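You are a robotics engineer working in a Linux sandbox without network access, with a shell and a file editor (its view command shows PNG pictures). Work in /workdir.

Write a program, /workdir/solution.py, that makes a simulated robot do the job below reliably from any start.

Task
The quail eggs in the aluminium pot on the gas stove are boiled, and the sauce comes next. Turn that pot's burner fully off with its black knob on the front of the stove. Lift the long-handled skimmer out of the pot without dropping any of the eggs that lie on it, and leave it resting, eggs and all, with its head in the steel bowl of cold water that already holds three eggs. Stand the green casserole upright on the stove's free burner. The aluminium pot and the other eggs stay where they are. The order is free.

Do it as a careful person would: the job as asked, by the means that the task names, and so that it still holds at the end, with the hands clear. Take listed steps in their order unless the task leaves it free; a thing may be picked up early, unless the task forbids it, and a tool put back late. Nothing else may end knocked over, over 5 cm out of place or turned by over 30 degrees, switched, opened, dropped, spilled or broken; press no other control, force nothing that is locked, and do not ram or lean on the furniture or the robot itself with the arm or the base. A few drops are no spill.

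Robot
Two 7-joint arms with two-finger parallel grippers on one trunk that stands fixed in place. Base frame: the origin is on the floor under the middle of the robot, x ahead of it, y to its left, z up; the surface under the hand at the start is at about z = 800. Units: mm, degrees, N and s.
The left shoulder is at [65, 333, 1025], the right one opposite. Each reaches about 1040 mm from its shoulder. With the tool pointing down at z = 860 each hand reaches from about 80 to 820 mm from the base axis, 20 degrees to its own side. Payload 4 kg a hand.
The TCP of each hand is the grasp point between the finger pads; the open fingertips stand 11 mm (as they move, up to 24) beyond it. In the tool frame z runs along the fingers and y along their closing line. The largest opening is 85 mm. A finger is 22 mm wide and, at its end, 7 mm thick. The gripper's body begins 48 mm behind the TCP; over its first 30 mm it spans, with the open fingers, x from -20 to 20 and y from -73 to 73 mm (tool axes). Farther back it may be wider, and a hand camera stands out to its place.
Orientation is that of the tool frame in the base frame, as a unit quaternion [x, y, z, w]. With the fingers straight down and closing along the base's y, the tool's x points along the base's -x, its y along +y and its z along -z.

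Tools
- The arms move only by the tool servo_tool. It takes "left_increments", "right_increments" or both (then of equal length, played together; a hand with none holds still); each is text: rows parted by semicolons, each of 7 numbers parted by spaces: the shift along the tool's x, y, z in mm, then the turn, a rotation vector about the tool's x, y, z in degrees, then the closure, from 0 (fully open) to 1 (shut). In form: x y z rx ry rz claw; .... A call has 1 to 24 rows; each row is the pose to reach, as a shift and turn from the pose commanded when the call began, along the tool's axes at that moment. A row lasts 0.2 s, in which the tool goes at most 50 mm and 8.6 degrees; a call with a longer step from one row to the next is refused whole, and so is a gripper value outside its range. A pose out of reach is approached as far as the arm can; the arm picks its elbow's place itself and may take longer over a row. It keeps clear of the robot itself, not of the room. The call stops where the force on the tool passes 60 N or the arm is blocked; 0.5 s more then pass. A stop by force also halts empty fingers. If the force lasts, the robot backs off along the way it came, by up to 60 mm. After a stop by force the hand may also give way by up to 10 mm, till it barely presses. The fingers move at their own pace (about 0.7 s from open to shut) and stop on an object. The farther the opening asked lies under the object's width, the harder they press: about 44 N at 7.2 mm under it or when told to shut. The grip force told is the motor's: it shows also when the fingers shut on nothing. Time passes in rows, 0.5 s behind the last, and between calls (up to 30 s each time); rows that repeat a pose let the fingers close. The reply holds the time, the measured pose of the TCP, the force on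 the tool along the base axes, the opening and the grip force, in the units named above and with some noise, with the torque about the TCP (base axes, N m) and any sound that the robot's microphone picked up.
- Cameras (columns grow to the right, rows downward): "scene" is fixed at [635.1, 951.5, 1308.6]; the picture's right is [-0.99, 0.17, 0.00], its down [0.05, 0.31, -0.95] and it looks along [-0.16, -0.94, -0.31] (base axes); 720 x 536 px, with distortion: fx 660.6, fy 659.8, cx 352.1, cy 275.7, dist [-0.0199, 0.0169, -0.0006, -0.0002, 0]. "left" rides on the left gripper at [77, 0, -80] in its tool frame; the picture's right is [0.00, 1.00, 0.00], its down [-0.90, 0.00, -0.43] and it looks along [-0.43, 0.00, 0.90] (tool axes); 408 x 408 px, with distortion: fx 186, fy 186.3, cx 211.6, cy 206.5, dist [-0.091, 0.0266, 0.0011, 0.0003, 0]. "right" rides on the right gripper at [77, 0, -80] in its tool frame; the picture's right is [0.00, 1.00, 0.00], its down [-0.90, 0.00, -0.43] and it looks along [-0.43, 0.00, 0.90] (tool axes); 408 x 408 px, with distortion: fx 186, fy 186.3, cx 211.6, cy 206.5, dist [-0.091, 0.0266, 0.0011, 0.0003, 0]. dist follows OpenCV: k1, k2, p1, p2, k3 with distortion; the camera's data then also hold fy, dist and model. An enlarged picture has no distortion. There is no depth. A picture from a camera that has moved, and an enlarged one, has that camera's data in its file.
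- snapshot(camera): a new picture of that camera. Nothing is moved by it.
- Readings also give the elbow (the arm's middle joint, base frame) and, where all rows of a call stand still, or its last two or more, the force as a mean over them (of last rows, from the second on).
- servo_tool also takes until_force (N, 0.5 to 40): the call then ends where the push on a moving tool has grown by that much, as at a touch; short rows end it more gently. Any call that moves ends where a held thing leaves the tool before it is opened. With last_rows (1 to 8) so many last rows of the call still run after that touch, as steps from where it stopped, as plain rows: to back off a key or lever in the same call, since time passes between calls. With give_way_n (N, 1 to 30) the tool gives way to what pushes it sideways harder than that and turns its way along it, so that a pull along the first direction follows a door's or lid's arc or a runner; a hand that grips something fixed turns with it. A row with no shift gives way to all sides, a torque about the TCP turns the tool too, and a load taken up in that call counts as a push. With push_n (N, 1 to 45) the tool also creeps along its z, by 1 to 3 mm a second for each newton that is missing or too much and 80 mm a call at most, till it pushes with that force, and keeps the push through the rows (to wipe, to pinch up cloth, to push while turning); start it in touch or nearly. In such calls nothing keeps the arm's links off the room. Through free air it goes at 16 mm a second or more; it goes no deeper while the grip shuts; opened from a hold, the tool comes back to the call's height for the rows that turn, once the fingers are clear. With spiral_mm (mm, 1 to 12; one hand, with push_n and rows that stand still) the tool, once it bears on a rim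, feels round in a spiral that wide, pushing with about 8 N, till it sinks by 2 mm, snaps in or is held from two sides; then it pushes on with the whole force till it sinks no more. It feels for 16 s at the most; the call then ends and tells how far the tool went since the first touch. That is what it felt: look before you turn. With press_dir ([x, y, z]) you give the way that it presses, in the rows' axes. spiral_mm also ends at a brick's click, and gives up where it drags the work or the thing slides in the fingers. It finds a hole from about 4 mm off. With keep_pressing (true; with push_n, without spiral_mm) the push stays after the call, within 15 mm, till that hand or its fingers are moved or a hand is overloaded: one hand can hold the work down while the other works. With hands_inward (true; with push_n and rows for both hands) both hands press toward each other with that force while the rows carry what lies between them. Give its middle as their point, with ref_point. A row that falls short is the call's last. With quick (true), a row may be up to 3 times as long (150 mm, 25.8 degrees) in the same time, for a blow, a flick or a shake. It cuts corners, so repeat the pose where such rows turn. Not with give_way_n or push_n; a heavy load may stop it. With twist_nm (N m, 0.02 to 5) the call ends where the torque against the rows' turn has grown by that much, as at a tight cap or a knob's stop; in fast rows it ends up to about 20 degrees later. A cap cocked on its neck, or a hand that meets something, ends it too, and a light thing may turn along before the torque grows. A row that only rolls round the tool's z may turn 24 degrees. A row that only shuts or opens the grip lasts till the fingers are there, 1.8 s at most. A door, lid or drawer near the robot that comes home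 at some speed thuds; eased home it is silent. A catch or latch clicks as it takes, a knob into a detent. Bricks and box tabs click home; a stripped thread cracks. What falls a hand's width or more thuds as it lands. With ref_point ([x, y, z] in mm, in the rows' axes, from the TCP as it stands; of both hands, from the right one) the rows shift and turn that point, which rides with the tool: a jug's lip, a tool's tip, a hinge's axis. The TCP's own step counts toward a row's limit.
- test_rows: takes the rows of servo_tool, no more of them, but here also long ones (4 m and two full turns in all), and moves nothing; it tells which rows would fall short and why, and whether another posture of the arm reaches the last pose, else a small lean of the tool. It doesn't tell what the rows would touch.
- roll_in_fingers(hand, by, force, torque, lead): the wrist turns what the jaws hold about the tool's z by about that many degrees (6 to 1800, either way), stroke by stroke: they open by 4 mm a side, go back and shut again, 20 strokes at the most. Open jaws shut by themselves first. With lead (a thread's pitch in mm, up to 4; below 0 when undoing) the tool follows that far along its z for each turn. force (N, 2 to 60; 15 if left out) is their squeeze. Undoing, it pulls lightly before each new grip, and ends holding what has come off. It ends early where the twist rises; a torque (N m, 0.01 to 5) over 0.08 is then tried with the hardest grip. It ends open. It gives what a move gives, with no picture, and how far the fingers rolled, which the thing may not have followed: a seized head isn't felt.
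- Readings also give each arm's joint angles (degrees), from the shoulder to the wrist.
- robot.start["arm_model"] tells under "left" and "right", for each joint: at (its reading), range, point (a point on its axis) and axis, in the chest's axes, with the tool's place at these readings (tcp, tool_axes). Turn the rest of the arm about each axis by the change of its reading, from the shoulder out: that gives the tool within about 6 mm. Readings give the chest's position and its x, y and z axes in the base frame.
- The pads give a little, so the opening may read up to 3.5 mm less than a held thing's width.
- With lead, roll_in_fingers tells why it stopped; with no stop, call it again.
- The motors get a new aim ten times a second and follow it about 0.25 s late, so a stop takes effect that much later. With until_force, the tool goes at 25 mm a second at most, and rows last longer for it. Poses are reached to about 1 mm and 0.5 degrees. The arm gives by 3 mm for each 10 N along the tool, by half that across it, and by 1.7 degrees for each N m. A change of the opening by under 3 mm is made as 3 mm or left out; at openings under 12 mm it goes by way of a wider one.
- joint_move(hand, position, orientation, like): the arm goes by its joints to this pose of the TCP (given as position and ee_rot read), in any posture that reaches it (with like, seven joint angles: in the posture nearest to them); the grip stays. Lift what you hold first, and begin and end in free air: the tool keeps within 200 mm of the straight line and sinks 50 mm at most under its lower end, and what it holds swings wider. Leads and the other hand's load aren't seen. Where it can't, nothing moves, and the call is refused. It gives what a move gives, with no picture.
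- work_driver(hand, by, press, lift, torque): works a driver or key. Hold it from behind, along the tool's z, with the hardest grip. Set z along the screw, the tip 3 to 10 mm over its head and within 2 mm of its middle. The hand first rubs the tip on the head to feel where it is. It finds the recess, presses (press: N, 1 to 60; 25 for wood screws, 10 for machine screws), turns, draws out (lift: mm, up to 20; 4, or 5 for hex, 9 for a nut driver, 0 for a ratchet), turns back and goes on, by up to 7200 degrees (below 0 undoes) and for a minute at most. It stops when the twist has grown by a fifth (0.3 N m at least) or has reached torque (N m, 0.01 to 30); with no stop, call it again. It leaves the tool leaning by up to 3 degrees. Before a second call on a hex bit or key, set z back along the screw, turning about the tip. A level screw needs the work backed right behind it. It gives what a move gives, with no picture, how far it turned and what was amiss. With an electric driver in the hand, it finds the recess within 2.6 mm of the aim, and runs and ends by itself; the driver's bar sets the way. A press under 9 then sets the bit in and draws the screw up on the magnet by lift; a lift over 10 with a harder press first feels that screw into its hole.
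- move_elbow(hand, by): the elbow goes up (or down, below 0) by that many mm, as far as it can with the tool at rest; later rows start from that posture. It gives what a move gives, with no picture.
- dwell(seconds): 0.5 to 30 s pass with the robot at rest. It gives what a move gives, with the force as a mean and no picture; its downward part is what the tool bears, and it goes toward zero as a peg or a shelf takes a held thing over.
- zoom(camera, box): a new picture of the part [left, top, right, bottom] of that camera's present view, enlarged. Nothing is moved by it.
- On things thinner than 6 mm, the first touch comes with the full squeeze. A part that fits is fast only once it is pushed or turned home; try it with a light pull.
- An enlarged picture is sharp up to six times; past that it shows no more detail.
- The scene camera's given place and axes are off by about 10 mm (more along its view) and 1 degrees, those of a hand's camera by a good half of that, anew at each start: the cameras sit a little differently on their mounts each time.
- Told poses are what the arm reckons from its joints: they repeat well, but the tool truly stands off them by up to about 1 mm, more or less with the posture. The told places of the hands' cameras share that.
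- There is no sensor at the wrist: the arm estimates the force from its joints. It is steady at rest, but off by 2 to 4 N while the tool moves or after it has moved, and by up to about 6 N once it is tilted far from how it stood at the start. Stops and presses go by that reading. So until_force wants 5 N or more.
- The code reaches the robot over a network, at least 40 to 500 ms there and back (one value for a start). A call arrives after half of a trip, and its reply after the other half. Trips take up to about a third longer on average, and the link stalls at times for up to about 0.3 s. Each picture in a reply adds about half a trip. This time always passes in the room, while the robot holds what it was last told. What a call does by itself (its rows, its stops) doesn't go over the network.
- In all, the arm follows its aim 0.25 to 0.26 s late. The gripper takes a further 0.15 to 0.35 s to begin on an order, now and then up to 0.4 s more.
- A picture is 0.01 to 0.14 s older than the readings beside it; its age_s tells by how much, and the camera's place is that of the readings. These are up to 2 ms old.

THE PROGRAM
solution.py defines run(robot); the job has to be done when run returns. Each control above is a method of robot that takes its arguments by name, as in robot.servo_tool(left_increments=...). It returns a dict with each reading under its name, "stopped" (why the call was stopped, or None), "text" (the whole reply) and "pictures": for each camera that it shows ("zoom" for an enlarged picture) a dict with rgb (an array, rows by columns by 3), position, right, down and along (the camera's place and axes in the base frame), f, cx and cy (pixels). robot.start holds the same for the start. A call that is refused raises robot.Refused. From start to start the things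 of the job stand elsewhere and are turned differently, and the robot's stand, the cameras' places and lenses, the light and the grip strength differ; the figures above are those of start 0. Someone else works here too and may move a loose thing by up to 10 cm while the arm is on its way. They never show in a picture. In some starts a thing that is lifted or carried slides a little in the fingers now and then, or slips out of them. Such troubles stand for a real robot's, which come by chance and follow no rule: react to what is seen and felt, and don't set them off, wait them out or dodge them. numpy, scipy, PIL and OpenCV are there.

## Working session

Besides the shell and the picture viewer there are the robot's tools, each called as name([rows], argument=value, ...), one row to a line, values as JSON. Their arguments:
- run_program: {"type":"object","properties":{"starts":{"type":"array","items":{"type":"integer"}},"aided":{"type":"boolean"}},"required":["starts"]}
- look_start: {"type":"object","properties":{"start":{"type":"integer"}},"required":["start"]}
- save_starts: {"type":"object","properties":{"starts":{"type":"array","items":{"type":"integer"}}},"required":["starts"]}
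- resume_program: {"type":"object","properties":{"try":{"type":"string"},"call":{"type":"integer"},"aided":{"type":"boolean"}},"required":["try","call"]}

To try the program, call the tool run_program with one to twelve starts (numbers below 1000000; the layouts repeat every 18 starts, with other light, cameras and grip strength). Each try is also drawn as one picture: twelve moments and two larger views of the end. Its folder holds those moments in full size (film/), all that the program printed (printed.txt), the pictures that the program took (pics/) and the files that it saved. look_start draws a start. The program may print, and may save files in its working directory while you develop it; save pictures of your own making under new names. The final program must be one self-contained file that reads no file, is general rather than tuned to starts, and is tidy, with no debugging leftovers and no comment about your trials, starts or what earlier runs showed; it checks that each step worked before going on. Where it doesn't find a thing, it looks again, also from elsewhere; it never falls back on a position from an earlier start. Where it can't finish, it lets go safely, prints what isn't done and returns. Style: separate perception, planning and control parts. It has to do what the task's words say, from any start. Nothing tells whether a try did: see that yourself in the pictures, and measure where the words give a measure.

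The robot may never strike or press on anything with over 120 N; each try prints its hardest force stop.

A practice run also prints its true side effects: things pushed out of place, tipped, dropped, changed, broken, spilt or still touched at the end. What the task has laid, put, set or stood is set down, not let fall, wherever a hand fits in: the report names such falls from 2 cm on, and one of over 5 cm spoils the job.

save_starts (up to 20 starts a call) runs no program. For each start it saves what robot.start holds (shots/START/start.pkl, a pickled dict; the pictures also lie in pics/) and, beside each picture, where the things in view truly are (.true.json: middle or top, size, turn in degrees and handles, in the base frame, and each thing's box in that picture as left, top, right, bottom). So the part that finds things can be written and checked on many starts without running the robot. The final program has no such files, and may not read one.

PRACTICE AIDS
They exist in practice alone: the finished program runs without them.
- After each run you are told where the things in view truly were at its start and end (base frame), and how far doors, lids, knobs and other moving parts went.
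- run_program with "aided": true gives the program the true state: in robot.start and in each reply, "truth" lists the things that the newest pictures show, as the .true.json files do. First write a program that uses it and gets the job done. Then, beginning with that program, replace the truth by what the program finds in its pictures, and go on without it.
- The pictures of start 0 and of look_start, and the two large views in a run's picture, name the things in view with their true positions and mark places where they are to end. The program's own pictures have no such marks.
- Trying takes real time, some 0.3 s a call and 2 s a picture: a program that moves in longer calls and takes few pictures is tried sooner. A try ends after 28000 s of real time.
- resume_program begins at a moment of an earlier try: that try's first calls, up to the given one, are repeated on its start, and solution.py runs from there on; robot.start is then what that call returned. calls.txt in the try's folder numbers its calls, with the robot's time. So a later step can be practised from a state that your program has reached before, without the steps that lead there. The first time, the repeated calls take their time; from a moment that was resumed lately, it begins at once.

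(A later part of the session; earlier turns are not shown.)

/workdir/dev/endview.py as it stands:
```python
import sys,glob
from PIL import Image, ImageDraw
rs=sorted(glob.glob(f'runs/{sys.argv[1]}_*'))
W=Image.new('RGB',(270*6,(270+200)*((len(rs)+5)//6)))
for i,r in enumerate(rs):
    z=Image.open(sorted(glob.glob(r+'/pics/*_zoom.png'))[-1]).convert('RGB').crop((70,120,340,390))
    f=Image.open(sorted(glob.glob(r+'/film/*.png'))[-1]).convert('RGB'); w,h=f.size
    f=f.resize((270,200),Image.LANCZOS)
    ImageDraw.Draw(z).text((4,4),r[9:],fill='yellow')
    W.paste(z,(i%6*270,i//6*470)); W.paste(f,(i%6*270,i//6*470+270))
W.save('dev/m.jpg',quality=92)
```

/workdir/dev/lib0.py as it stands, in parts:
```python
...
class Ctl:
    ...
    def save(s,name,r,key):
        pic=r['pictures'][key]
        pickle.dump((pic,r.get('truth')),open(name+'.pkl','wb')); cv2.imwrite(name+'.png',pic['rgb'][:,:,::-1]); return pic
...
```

run_program(starts=[400,401,402,403,404,405,406,407,408,409,410,411])

```text
start 400: the program ran to its end; ended at 214 s after 98 calls; force stops 0; side effects: none; picture: runs/042_start400/film.png
truly, at the start (base frame, mm): left burner knob middle [539.0, 200.0, 851.0], turned to 100.0 degrees (shut 0.0, open 160.0); skimmer middle [735.0, 113.0, 1042.0], turned -121.0 degrees; steel bowl middle [406.0, 215.0, 843.0], turned -5.0 degrees; green casserole middle [380.0, -220.0, 865.0], turned -90.0 degrees; right burner top [765.0, -168.0, 928.0], turned -90.0 degrees; right burner knob middle [539.0, -168.0, 851.0], turned to 0.0 degrees (shut 0.0, open 160.0); lid middle [510.0, -400.0, 931.0], turned -100.0 degrees; single cream carton middle [510.0, -400.0, 866.0], turned -100.0 degrees
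truly, at the end (base frame, mm): left burner knob middle [539.0, 200.0, 851.0], turned to 0.0 degrees (shut 0.0, open 160.0); skimmer middle [400.0, 110.0, 898.0], turned -92.0 degrees; steel bowl middle [400.0, 214.0, 843.0], turned -6.0 degrees; green casserole middle [767.0, -175.0, 993.0], turned 111.0 degrees; right burner knob middle [539.0, -168.0, 851.0], turned to 0.0 degrees (shut 0.0, open 160.0); lid middle [510.0, -400.0, 931.0], turned -100.0 degrees; quail egg middle [399.0, 263.0, 856.0], turned 69.0 degrees; quail egg middle [373.0, 255.0, 862.0], turned 75.0 degrees; quail egg middle [428.0, 255.0, 856.0], turned -10.0 degrees; quail egg middle [392.0, 235.0, 850.0], turned -20.0 degrees; quail egg middle [434.0, 230.0, 851.0], turned 142.0 degrees; quail egg middle [365.0, 225.0, 856.0], turned 87.0 degrees; quail egg middle [388.0, 210.0, 846.0], turned 149.0 degrees; quail egg middle [418.0, 205.0, 847.0], turned -130.0 degrees; single cream carton middle [510.0, -400.0, 866.0], turned -100.0 degrees
truly, parts that move: left burner knob turns from 0 (shut) to 160 (open) degrees: 100 at the start, -0 to 100 on the way, 0 at the end; right burner knob turns from 0 (shut) to 160 (open) degrees: 0 at the start, 0 to 0 on the way, 0 at the end
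Done: turning the burner off.
Done: standing the casserole on the free burner.
Done: laying the skimmer in the bowl.

start 401: the program ran to its end; ended at 222 s after 91 calls; force stops 0; side effects: none; picture: runs/042_start401/film.png
truly, at the start (base frame, mm): left burner knob middle [589.0, 200.0, 851.0], turned to 100.0 degrees (shut 0.0, open 160.0); skimmer middle [785.0, 113.0, 1042.0], turned -121.0 degrees; steel bowl middle [408.0, 340.0, 843.0], turned -115.0 degrees; green casserole middle [372.0, -154.0, 865.0], turned -80.0 degrees; right burner top [815.0, -168.0, 928.0], turned -90.0 degrees; right burner knob middle [589.0, -168.0, 851.0], turned to 0.0 degrees (shut 0.0, open 160.0)
truly, at the end (base frame, mm): left burner knob middle [589.0, 200.0, 851.0], turned to 0.0 degrees (shut 0.0, open 160.0); skimmer middle [406.0, 237.0, 897.0], turned -92.0 degrees; steel bowl middle [408.0, 340.0, 843.0], turned -115.0 degrees; green casserole middle [816.0, -169.0, 993.0], turned 90.0 degrees; quail egg middle [381.0, 383.0, 860.0], turned 76.0 degrees; quail egg middle [408.0, 390.0, 856.0], turned 69.0 degrees; quail egg middle [436.0, 381.0, 856.0], turned -11.0 degrees; quail egg middle [441.0, 356.0, 851.0], turned 139.0 degrees; quail egg middle [400.0, 362.0, 849.0], turned -18.0 degrees; quail egg middle [373.0, 353.0, 854.0], turned 85.0 degrees; quail egg middle [425.0, 332.0, 847.0], turned -131.0 degrees; quail egg middle [396.0, 337.0, 845.0], turned 148.0 degrees; right burner knob middle [589.0, -168.0, 851.0], turned to 0.0 degrees (shut 0.0, open 160.0)
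truly, parts that move: left burner knob turns from 0 (shut) to 160 (open) degrees: 100 at the start, -0 to 100 on the way, 0 at the end; right burner knob turns from 0 (shut) to 160 (open) degrees: 0 at the start, 0 to 0 on the way, 0 at the end; top counter unit drawer slides from 0 (shut) to 475 (open) mm: 0 at the start, 0 to 0 on the way, 0 at the end; second counter unit drawer slides from 0 (shut) to 475 (open) mm: 0 at the start, 0 to 0 on the way, 0 at the end
Done: turning the burner off.
Done: standing the casserole on the free burner.
Done: laying the skimmer in the bowl.

start 402: the program ran to its end; ended at 188 s after 92 calls; force stops 0; side effects: none; picture: runs/042_start402/film.png
truly, at the start (base frame, mm): left burner knob middle [539.0, 200.0, 851.0], turned to 100.0 degrees (shut 0.0, open 160.0); skimmer middle [735.0, 113.0, 1042.0], turned -121.0 degrees; steel bowl middle [368.0, 172.0, 843.0], turned -122.0 degrees; green casserole middle [328.0, -230.0, 865.0], turned 0.0 degrees; right burner top [765.0, -168.0, 928.0], turned -90.0 degrees; right burner knob middle [539.0, -168.0, 851.0], turned to 0.0 degrees (shut 0.0, open 160.0); lid middle [510.0, -400.0, 931.0], turned -100.0 degrees; quail egg middle [758.0, 222.0, 981.0], turned 59.0 degrees; aluminium pot middle [765.0, 200.0, 984.0], turned -90.0 degrees; quail egg middle [777.0, 247.0, 985.0], turned 59.0 degrees; quail egg middle [772.0, 196.0, 975.0], turned 122.0 degrees; quail egg middle [787.0, 220.0, 975.0], turned -60.0 degrees; single cream carton middle [510.0, -400.0, 866.0], turned -100.0 degrees; quail egg middle [795.0, 177.0, 979.0], turned -162.0 degrees; burner cap middle [765.0, 200.0, 908.0], turned -90.0 degrees; pan support middle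 [765.0, 187.0, 910.0], turned -90.0 degrees
truly, at the end (base frame, mm): left burner knob middle [539.0, 200.0, 851.0], turned to 0.0 degrees (shut 0.0, open 160.0); skimmer middle [367.0, 79.0, 894.0], turned -81.0 degrees; steel bowl middle [368.0, 172.0, 843.0], turned -122.0 degrees; green casserole middle [764.0, -167.0, 993.0], turned -98.0 degrees; right burner knob middle [539.0, -168.0, 851.0], turned to 0.0 degrees (shut 0.0, open 160.0); lid middle [510.0, -400.0, 931.0], turned -100.0 degrees; quail egg middle [378.0, 225.0, 856.0], turned -3.0 degrees; single cream carton middle [510.0, -400.0, 866.0], turned -100.0 degrees; quail egg middle [350.0, 230.0, 851.0], turned 82.0 degrees; quail egg middle [386.0, 201.0, 850.0], turned 155.0 degrees; quail egg middle [324.0, 217.0, 849.0], turned 79.0 degrees; quail egg middle [349.0, 200.0, 844.0], turned -9.0 degrees
truly, parts that move: left burner knob turns from 0 (shut) to 160 (open) degrees: 100 at the start, -0 to 100 on the way, 0 at the end; right burner knob turns from 0 (shut) to 160 (open) degrees: 0 at the start, 0 to 0 on the way, 0 at the end
Done: turning the burner off.
Done: standing the casserole on the free burner.
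Done: laying the skimmer in the bowl.

start 403: the program ran to its end; ended at 180 s after 91 calls; force stops 0; side effects: none; picture: runs/042_start403/film.png
truly, at the start (base frame, mm): left burner knob middle [539.0, 200.0, 851.0], turned to 100.0 degrees (shut 0.0, open 160.0); skimmer middle [735.0, 113.0, 1042.0], turned -121.0 degrees; steel bowl middle [348.0, 197.0, 843.0], turned 123.0 degrees; green casserole middle [318.0, -358.0, 865.0], turned -81.0 degrees; right burner top [765.0, -168.0, 928.0], turned -90.0 degrees; right burner knob middle [539.0, -168.0, 851.0], turned to 0.0 degrees (shut 0.0, open 160.0); lid middle [510.0, -400.0, 931.0], turned -100.0 degrees; quail egg middle [758.0, 222.0, 981.0], turned 59.0 degrees; single cream carton middle [510.0, -400.0, 866.0], turned -100.0 degrees; aluminium pot middle [765.0, 200.0, 984.0], turned -90.0 degrees; quail egg middle [772.0, 196.0, 975.0], turned 122.0 degrees; quail egg middle [777.0, 247.0, 985.0], turned 59.0 degrees; burner cap middle [765.0, -168.0, 908.0], turned -90.0 degrees; pan support middle [772.0, -178.0, 910.0], turned -54.0 degrees; quail egg middle [787.0, 220.0, 975.0], turned -60.0 degrees; quail egg middle [795.0, 177.0, 979.0], turned -162.0 degrees
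truly, at the end (base frame, mm): left burner knob middle [539.0, 200.0, 851.0], turned to 0.0 degrees (shut 0.0, open 160.0); skimmer middle [359.0, 96.0, 897.0], turned -89.0 degrees; steel bowl middle [348.0, 197.0, 843.0], turned 123.0 degrees; green casserole middle [766.0, -164.0, 993.0], turned 87.0 degrees; right burner knob middle [539.0, -168.0, 851.0], turned to 0.0 degrees (shut 0.0, open 160.0); lid middle [510.0, -400.0, 931.0], turned -100.0 degrees; quail egg middle [349.0, 248.0, 854.0], turned 72.0 degrees; quail egg middle [377.0, 240.0, 852.0], turned -9.0 degrees; quail egg middle [323.0, 239.0, 861.0], turned 78.0 degrees; quail egg middle [383.0, 216.0, 847.0], turned 143.0 degrees; quail egg middle [342.0, 219.0, 849.0], turned -18.0 degrees; quail egg middle [316.0, 208.0, 856.0], turned 90.0 degrees; single cream carton middle [510.0, -400.0, 866.0], turned -100.0 degrees; quail egg middle [369.0, 189.0, 845.0], turned -129.0 degrees; quail egg middle [339.0, 193.0, 845.0], turned 153.0 degrees
truly, parts that move: left burner knob turns from 0 (shut) to 160 (open) degrees: 100 at the start, -0 to 100 on the way, 0 at the end; right burner knob turns from 0 (shut) to 160 (open) degrees: 0 at the start, 0 to 0 on the way, 0 at the end
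Done: turning the burner off.
Done: standing the casserole on the free burner.
Done: laying the skimmer in the bowl.

start 404: the program ran to its end; ended at 202 s after 91 calls; force stops 0; side effects: none; picture: runs/042_start404/film.png
truly, at the start (base frame, mm): left burner knob middle [539.0, 200.0, 851.0], turned to 100.0 degrees (shut 0.0, open 160.0); skimmer middle [735.0, 113.0, 1042.0], turned -121.0 degrees; steel bowl middle [335.0, 109.0, 843.0], turned 136.0 degrees; green casserole middle [380.0, -220.0, 865.0], turned -90.0 degrees; right burner top [765.0, -168.0, 928.0], turned -90.0 degrees; right burner knob middle [539.0, -168.0, 851.0], turned to 0.0 degrees (shut 0.0, open 160.0); lid middle [510.0, -400.0, 931.0], turned -100.0 degrees; single cream carton middle [510.0, -400.0, 866.0], turned -100.0 degrees
truly, at the end (base frame, mm): left burner knob middle [539.0, 200.0, 851.0], turned to 0.0 degrees (shut 0.0, open 160.0); skimmer middle [350.0, 5.0, 899.0], turned -85.0 degrees; steel bowl middle [335.0, 109.0, 843.0], turned 136.0 degrees; green casserole middle [766.0, -168.0, 993.0], turned 119.0 degrees; lid middle [510.0, -400.0, 931.0], turned -100.0 degrees; right burner knob middle [539.0, -168.0, 851.0], turned to 0.0 degrees (shut 0.0, open 160.0); single cream carton middle [510.0, -400.0, 866.0], turned -100.0 degrees
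truly, parts that move: left burner knob turns from 0 (shut) to 160 (open) degrees: 100 at the start, -0 to 100 on the way, 0 at the end; right burner knob turns from 0 (shut) to 160 (open) degrees: 0 at the start, 0 to 0 on the way, 0 at the end
Done: turning the burner off.
Done: standing the casserole on the free burner.
Done: laying the skimmer in the bowl.

start 405: the program ran to its end; ended at 198 s after 91 calls; force stops 0; side effects: none; picture: runs/042_start405/film.png
truly, at the start (base frame, mm): left burner knob middle [539.0, 200.0, 851.0], turned to 100.0 degrees (shut 0.0, open 160.0); skimmer middle [735.0, 113.0, 1042.0], turned -121.0 degrees; steel bowl middle [376.0, 101.0, 843.0], turned 19.0 degrees; green casserole middle [380.0, -220.0, 865.0], turned -90.0 degrees; right burner top [765.0, -168.0, 928.0], turned -90.0 degrees; right burner knob middle [539.0, -168.0, 851.0], turned to 0.0 degrees (shut 0.0, open 160.0); lid middle [510.0, -400.0, 931.0], turned -100.0 degrees; single cream carton middle [510.0, -400.0, 866.0], turned -100.0 degrees
truly, at the end (base frame, mm): left burner knob middle [539.0, 200.0, 851.0], turned to 0.0 degrees (shut 0.0, open 160.0); skimmer middle [377.0, -1.0, 897.0], turned -87.0 degrees; steel bowl middle [376.0, 101.0, 843.0], turned 19.0 degrees; green casserole middle [766.0, -175.0, 993.0], turned 111.0 degrees; lid middle [510.0, -400.0, 931.0], turned -100.0 degrees; right burner knob middle [539.0, -168.0, 851.0], turned to 0.0 degrees (shut 0.0, open 160.0); single cream carton middle [510.0, -400.0, 866.0], turned -100.0 degrees
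truly, parts that move: left burner knob turns from 0 (shut) to 160 (open) degrees: 100 at the start, -0 to 100 on the way, 0 at the end; right burner knob turns from 0 (shut) to 160 (open) degrees: 0 at the start, 0 to 0 on the way, 0 at the end
Done: turning the burner off.
Done: standing the casserole on the free burner.
Done: laying the skimmer in the bowl.

start 406: the program ran to its end; ended at 196 s after 93 calls; force stops 0; side effects: none; picture: runs/042_start406/film.png
truly, at the start (base frame, mm): left burner knob middle [589.0, 150.0, 851.0], turned to 100.0 degrees (shut 0.0, open 160.0); skimmer middle [785.0, 63.0, 1042.0], turned -121.0 degrees; steel bowl middle [422.0, 190.0, 843.0], turned 108.0 degrees; green casserole middle [412.0, -176.0, 865.0], turned 179.0 degrees; right burner top [815.0, -218.0, 928.0], turned -90.0 degrees; right burner knob middle [589.0, -218.0, 851.0], turned to 0.0 degrees (shut 0.0, open 160.0)
truly, at the end (base frame, mm): left burner knob middle [589.0, 150.0, 851.0], turned to 0.0 degrees (shut 0.0, open 160.0); skimmer middle [418.0, 87.0, 897.0], turned -91.0 degrees; steel bowl middle [422.0, 190.0, 843.0], turned 108.0 degrees; green casserole middle [817.0, -212.0, 993.0], turned 88.0 degrees; right burner knob middle [589.0, -218.0, 851.0], turned to 0.0 degrees (shut 0.0, open 160.0); quail egg middle [421.0, 240.0, 857.0], turned 67.0 degrees; quail egg middle [394.0, 232.0, 860.0], turned 74.0 degrees; quail egg middle [449.0, 231.0, 859.0], turned -13.0 degrees; lid middle [560.0, -450.0, 931.0], turned -100.0 degrees; quail egg middle [414.0, 212.0, 849.0], turned -22.0 degrees; quail egg middle [455.0, 206.0, 854.0], turned 135.0 degrees; quail egg middle [387.0, 201.0,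 853.0], turned 86.0 degrees; quail egg middle [411.0, 186.0, 845.0], turned 150.0 degrees; quail egg middle [440.0, 181.0, 849.0], turned -132.0 degrees
truly, parts that move: left burner knob turns from 0 (shut) to 160 (open) degrees: 100 at the start, -0 to 100 on the way, 0 at the end; right burner knob turns from 0 (shut) to 160 (open) degrees: 0 at the start, 0 to 0 on the way, 0 at the end
Done: turning the burner off.
Done: standing the casserole on the free burner.
Done: laying the skimmer in the bowl.

start 407: the program ran to its end; ended at 203 s after 98 calls; force stops 0; side effects: none; picture: runs/042_start407/film.png
truly, at the start (base frame, mm): left burner knob middle [539.0, 250.0, 851.0], turned to 100.0 degrees (shut 0.0, open 160.0); skimmer middle [735.0, 163.0, 1042.0], turned -121.0 degrees; steel bowl middle [418.0, 305.0, 843.0], turned -7.0 degrees; green casserole middle [316.0, -153.0, 865.0], turned 102.0 degrees; right burner top [765.0, -118.0, 928.0], turned -90.0 degrees; right burner knob middle [539.0, -118.0, 851.0], turned to 0.0 degrees (shut 0.0, open 160.0); lid middle [510.0, -350.0, 931.0], turned -100.0 degrees; quail egg middle [758.0, 272.0, 981.0], turned 59.0 degrees; aluminium pot middle [765.0, 250.0, 984.0], turned -90.0 degrees; quail egg middle [777.0, 298.0, 985.0], turned 59.0 degrees; burner cap middle [765.0, -118.0, 908.0], turned -90.0 degrees; pan support middle [772.0, -128.0, 910.0], turned -54.0 degrees; quail egg middle [772.0, 246.0, 975.0], turned 122.0 degrees; quail egg middle [787.0, 271.0, 975.0], turned -60.0 degrees; gas stove middle [736.0, 60.0, 855.0], turned -90.0 degrees; single cream carton middle [510.0, -350.0, 866.0], turned -100.0 degrees
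truly, at the end (base frame, mm): left burner knob middle [539.0, 250.0, 851.0], turned to 0.0 degrees (shut 0.0, open 160.0); skimmer middle [407.0, 217.0, 892.0], turned -94.0 degrees; steel bowl middle [404.0, 306.0, 843.0], turned -8.0 degrees; green casserole middle [768.0, -122.0, 993.0], turned -90.0 degrees; quail egg middle [384.0, 365.0, 862.0], turned 75.0 degrees; quail egg middle [411.0, 372.0, 857.0], turned 69.0 degrees; quail egg middle [439.0, 363.0, 856.0], turned -11.0 degrees; quail egg middle [402.0, 344.0, 849.0], turned -19.0 degrees; quail egg middle [375.0, 335.0, 855.0], turned 84.0 degrees; quail egg middle [443.0, 338.0, 850.0], turned 139.0 degrees; right burner knob middle [539.0, -118.0, 851.0], turned to 0.0 degrees (shut 0.0, open 160.0); quail egg middle [398.0, 319.0, 845.0], turned 146.0 degrees; quail egg middle [427.0, 313.0, 845.0], turned -132.0 degrees; lid middle [510.0, -350.0, 931.0], turned -100.0 degrees
truly, parts that move: left burner knob turns from 0 (shut) to 160 (open) degrees: 100 at the start, -0 to 100 on the way, 0 at the end; right burner knob turns from 0 (shut) to 160 (open) degrees: 0 at the start, 0 to 0 on the way, 0 at the end
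Done: turning the burner off.
Done: standing the casserole on the free burner.
Done: laying the skimmer in the bowl.

start 408: the program ran to its end; ended at 181 s after 91 calls; force stops 0; side effects: none; picture: runs/042_start408/film.png
truly, at the start (base frame, mm): left burner knob middle [539.0, 200.0, 851.0], turned to 100.0 degrees (shut 0.0, open 160.0); skimmer middle [735.0, 113.0, 1042.0], turned -121.0 degrees; steel bowl middle [413.0, 337.0, 843.0], turned -97.0 degrees; green casserole middle [328.0, -76.0, 865.0], turned 108.0 degrees; right burner top [765.0, -168.0, 928.0], turned -90.0 degrees; right burner knob middle [539.0, -168.0, 851.0], turned to 0.0 degrees (shut 0.0, open 160.0); quail egg middle [758.0, 222.0, 981.0], turned 59.0 degrees; aluminium pot middle [765.0, 200.0, 984.0], turned -90.0 degrees; quail egg middle [777.0, 248.0, 985.0], turned 59.0 degrees
truly, at the end (base frame, mm): left burner knob middle [539.0, 200.0, 851.0], turned to 0.0 degrees (shut 0.0, open 160.0); skimmer middle [407.0, 236.0, 896.0], turned -92.0 degrees; steel bowl middle [413.0, 337.0, 843.0], turned -98.0 degrees; green casserole middle [769.0, -174.0, 993.0], turned -89.0 degrees; quail egg middle [412.0, 389.0, 856.0], turned 68.0 degrees; quail egg middle [440.0, 380.0, 858.0], turned -12.0 degrees; quail egg middle [385.0, 382.0, 858.0], turned 75.0 degrees; quail egg middle [446.0, 355.0, 853.0], turned 136.0 degrees; quail egg middle [410.0, 360.0, 847.0], turned -18.0 degrees; quail egg middle [378.0, 351.0, 851.0], turned 84.0 degrees; quail egg middle [431.0, 330.0, 848.0], turned -130.0 degrees; quail egg middle [401.0, 336.0, 844.0], turned 147.0 degrees; right burner knob middle [539.0, -168.0, 851.0], turned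 to 0.0 degrees (shut 0.0, open 160.0)
truly, parts that move: left burner knob turns from 0 (shut) to 160 (open) degrees: 100 at the start, -0 to 100 on the way, 0 at the end; right burner knob turns from 0 (shut) to 160 (open) degrees: 0 at the start, 0 to 0 on the way, 0 at the end; top counter unit drawer slides from 0 (shut) to 475 (open) mm: 0 at the start, 0 to 0 on the way, 0 at the end; second counter unit drawer slides from 0 (shut) to 475 (open) mm: 0 at the start, 0 to 0 on the way, 0 at the end
Done: turning the burner off.
Done: standing the casserole on the free burner.
Done: laying the skimmer in the bowl.

start 409: the program ran to its end; ended at 212 s after 108 calls; force stops 0; side effects: none; picture: runs/042_start409/film.png
truly, at the start (base frame, mm): left burner knob middle [539.0, 200.0, 851.0], turned to 100.0 degrees (shut 0.0, open 160.0); skimmer middle [735.0, 113.0, 1042.0], turned -121.0 degrees; steel bowl middle [357.0, 143.0, 843.0], turned 123.0 degrees; green casserole middle [380.0, -220.0, 865.0], turned -90.0 degrees; right burner top [765.0, -168.0, 928.0], turned -90.0 degrees; right burner knob middle [539.0, -168.0, 851.0], turned to 0.0 degrees (shut 0.0, open 160.0); quail egg middle [758.0, 222.0, 981.0], turned 59.0 degrees; lid middle [510.0, -400.0, 931.0], turned -100.0 degrees; aluminium pot middle [765.0, 200.0, 984.0], turned -90.0 degrees; quail egg middle [777.0, 248.0, 985.0], turned 59.0 degrees; quail egg middle [772.0, 196.0, 975.0], turned 122.0 degrees; quail egg middle [787.0, 221.0, 975.0], turned -60.0 degrees; quail egg middle [795.0, 177.0, 979.0], turned -162.0 degrees; pan support middle [765.0, 187.0, 910.0], turned -90.0 degrees; single cream carton middle [510.0, -400.0, 866.0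], turned -100.0 degrees; quail egg middle [810.0, 240.0, 980.0], turned 39.0 degrees
truly, at the end (base frame, mm): left burner knob middle [539.0, 200.0, 851.0], turned to 0.0 degrees (shut 0.0, open 160.0); skimmer middle [367.0, 38.0, 898.0], turned -87.0 degrees; steel bowl middle [357.0, 143.0, 843.0], turned 123.0 degrees; green casserole middle [767.0, -166.0, 993.0], turned 89.0 degrees; lid middle [510.0, -400.0, 931.0], turned -100.0 degrees; right burner knob middle [539.0, -168.0, 851.0], turned to 0.0 degrees (shut 0.0, open 160.0); single cream carton middle [510.0, -400.0, 866.0], turned -100.0 degrees; quail egg middle [352.0, 191.0, 856.0], turned 63.0 degrees; quail egg middle [380.0, 184.0, 855.0], turned -4.0 degrees; quail egg middle [326.0, 180.0, 861.0], turned 83.0 degrees
truly, parts that move: left burner knob turns from 0 (shut) to 160 (open) degrees: 100 at the start, 0 to 100 on the way, 0 at the end; right burner knob turns from 0 (shut) to 160 (open) degrees: 0 at the start, 0 to 0 on the way, 0 at the end
Done: turning the burner off.
Letting go and backing off: the casserole was lost from sight.
Done: standing the casserole on the free burner.
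Done: laying the skimmer in the bowl.

start 410: the program ran to its end; ended at 197 s after 99 calls; force stops 0; side effects: none; picture: runs/042_start410/film.png
truly, at the start (base frame, mm): left burner knob middle [539.0, 250.0, 851.0], turned to 100.0 degrees (shut 0.0, open 160.0); skimmer middle [735.0, 163.0, 1042.0], turned -121.0 degrees; steel bowl middle [314.0, 266.0, 843.0], turned 138.0 degrees; green casserole middle [332.0, -255.0, 865.0], turned 89.0 degrees; right burner top [765.0, -118.0, 928.0], turned -90.0 degrees; right burner knob middle [539.0, -118.0, 851.0], turned to 0.0 degrees (shut 0.0, open 160.0); lid middle [510.0, -350.0, 931.0], turned -100.0 degrees; quail egg middle [758.0, 272.0, 981.0], turned 59.0 degrees; aluminium pot middle [765.0, 250.0, 984.0], turned -90.0 degrees; quail egg middle [777.0, 297.0, 985.0], turned 59.0 degrees; quail egg middle [772.0, 246.0, 975.0], turned 122.0 degrees; single cream carton middle [510.0, -350.0, 866.0], turned -100.0 degrees
truly, at the end (base frame, mm): left burner knob middle [539.0, 250.0, 851.0], turned to 0.0 degrees (shut 0.0, open 160.0); skimmer middle [329.0, 164.0, 898.0], turned -86.0 degrees; steel bowl middle [314.0, 266.0, 843.0], turned 138.0 degrees; green casserole middle [767.0, -120.0, 993.0], turned -90.0 degrees; right burner knob middle [539.0, -118.0, 851.0], turned to 0.0 degrees (shut 0.0, open 160.0); quail egg middle [339.0, 309.0, 852.0], turned -3.0 degrees; quail egg middle [310.0, 315.0, 854.0], turned 77.0 degrees; quail egg middle [285.0, 304.0, 860.0], turned 86.0 degrees; quail egg middle [347.0, 285.0, 848.0], turned 150.0 degrees; quail egg middle [311.0, 285.0, 847.0], turned -4.0 degrees; lid middle [510.0, -350.0, 931.0],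 turned -100.0 degrees; quail egg middle [279.0, 273.0, 856.0], turned 90.0 degrees; quail egg middle [334.0, 258.0, 845.0], turned -124.0 degrees; quail egg middle [304.0, 260.0, 845.0], turned 158.0 degrees
truly, parts that move: left burner knob turns from 0 (shut) to 160 (open) degrees: 100 at the start, -0 to 100 on the way, 0 at the end; right burner knob turns from 0 (shut) to 160 (open) degrees: 0 at the start, 0 to 0 on the way, 0 at the end; top counter unit drawer slides from 0 (shut) to 475 (open) mm: 0 at the start, 0 to 0 on the way, 0 at the end; second counter unit drawer slides from 0 (shut) to 475 (open) mm: 0 at the start, 0 to 0 on the way, 0 at the end
Done: turning the burner off.
Done: standing the casserole on the free burner.
Done: laying the skimmer in the bowl.

start 411: the program ran to its end; ended at 186 s after 91 calls; force stops 0; side effects: none; picture: runs/042_start411/film.png
truly, at the start (base frame, mm): left burner knob middle [539.0, 150.0, 851.0], turned to 100.0 degrees (shut 0.0, open 160.0); skimmer middle [735.0, 63.0, 1042.0], turned -121.0 degrees; steel bowl middle [321.0, 250.0, 843.0], turned 10.0 degrees; green casserole middle [365.0, -107.0, 865.0], turned 93.0 degrees; right burner top [765.0, -218.0, 928.0], turned -90.0 degrees; right burner knob middle [539.0, -218.0, 851.0], turned to 0.0 degrees (shut 0.0, open 160.0); lid middle [510.0, -450.0, 931.0], turned -100.0 degrees; burner cap middle [765.0, -218.0, 908.0], turned -90.0 degrees; pan support middle [772.0, -228.0, 910.0], turned -54.0 degrees; single cream carton middle [510.0, -450.0, 866.0], turned -100.0 degrees; gas stove middle [736.0, -40.0, 855.0], turned -90.0 degrees
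truly, at the end (base frame, mm): left burner knob middle [539.0, 150.0, 851.0], turned to 0.0 degrees (shut 0.0, open 160.0); skimmer middle [333.0, 159.0, 893.0], turned -79.0 degrees; steel bowl middle [321.0, 250.0, 843.0], turned 10.0 degrees; green casserole middle [767.0, -224.0, 993.0], turned -110.0 degrees; quail egg middle [331.0, 307.0, 858.0], turned -1.0 degrees; quail egg middle [301.0, 310.0, 857.0], turned 81.0 degrees; quail egg middle [341.0, 284.0, 852.0], turned 147.0 degrees; quail egg middle [277.0, 297.0, 861.0], turned 89.0 degrees; right burner knob middle [539.0, -218.0, 851.0], turned to 0.0 degrees (shut 0.0, open 160.0); quail egg middle [300.0, 281.0, 849.0], turned -10.0 degrees; quail egg middle [332.0, 256.0, 847.0], turned -119.0 degrees; quail egg middle [276.0, 266.0, 853.0], turned 98.0 degrees; quail egg middle [302.0, 255.0, 844.0], turned 160.0 degrees
truly, parts that move: left burner knob turns from 0 (shut) to 160 (open) degrees: 100 at the start, -0 to 100 on the way, 0 at the end; right burner knob turns from 0 (shut) to 160 (open) degrees: 0 at the start, 0 to 0 on the way, 0 at the end
Done: turning the burner off.
Done: standing the casserole on the free burner.
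Done: laying the skimmer in the bowl.
```

```bash
cd /workdir && python3 dev/endview.py 042 && ls runs/042_start409/pics/*.png | xargs -n1 basename | tr '\n' ' ' && python3 - <<'EOF'
import glob
from PIL import Image
Z=sorted(glob.glob('/workdir/runs/042_start409/pics/*_right.png'))[7:11]
print(Z)
W=Image.new('RGB',(1632,408))
for i,f in enumerate(Z): W.paste(Image.open(f),(i*408,0))
W.save('/workdir/dev/m2.jpg',quality=90)
EOF
```

```text
000_left.png 000_right.png 000_scene.png 007_right.png 009_right.png 012_right.png 014_right.png 018_zoom.png 022_right.png 037_right.png 045_right.png 050_right.png 067_right.png 071_right.png 078_right.png 089_right.png 093_left.png 096_left.png 101_zoom.png 103_zoom.png 107_zoom.png 114_left.png 117_left.png 119_zoom.png 124_left.png 126_left.png 133_zoom.png ['/workdir/runs/042_start409/pics/045_right.png', '/workdir/runs/042_start409/pics/050_right.png', '/workdir/runs/042_start409/pics/067_right.png', '/workdir/runs/042_start409/pics/071_right.png']
```

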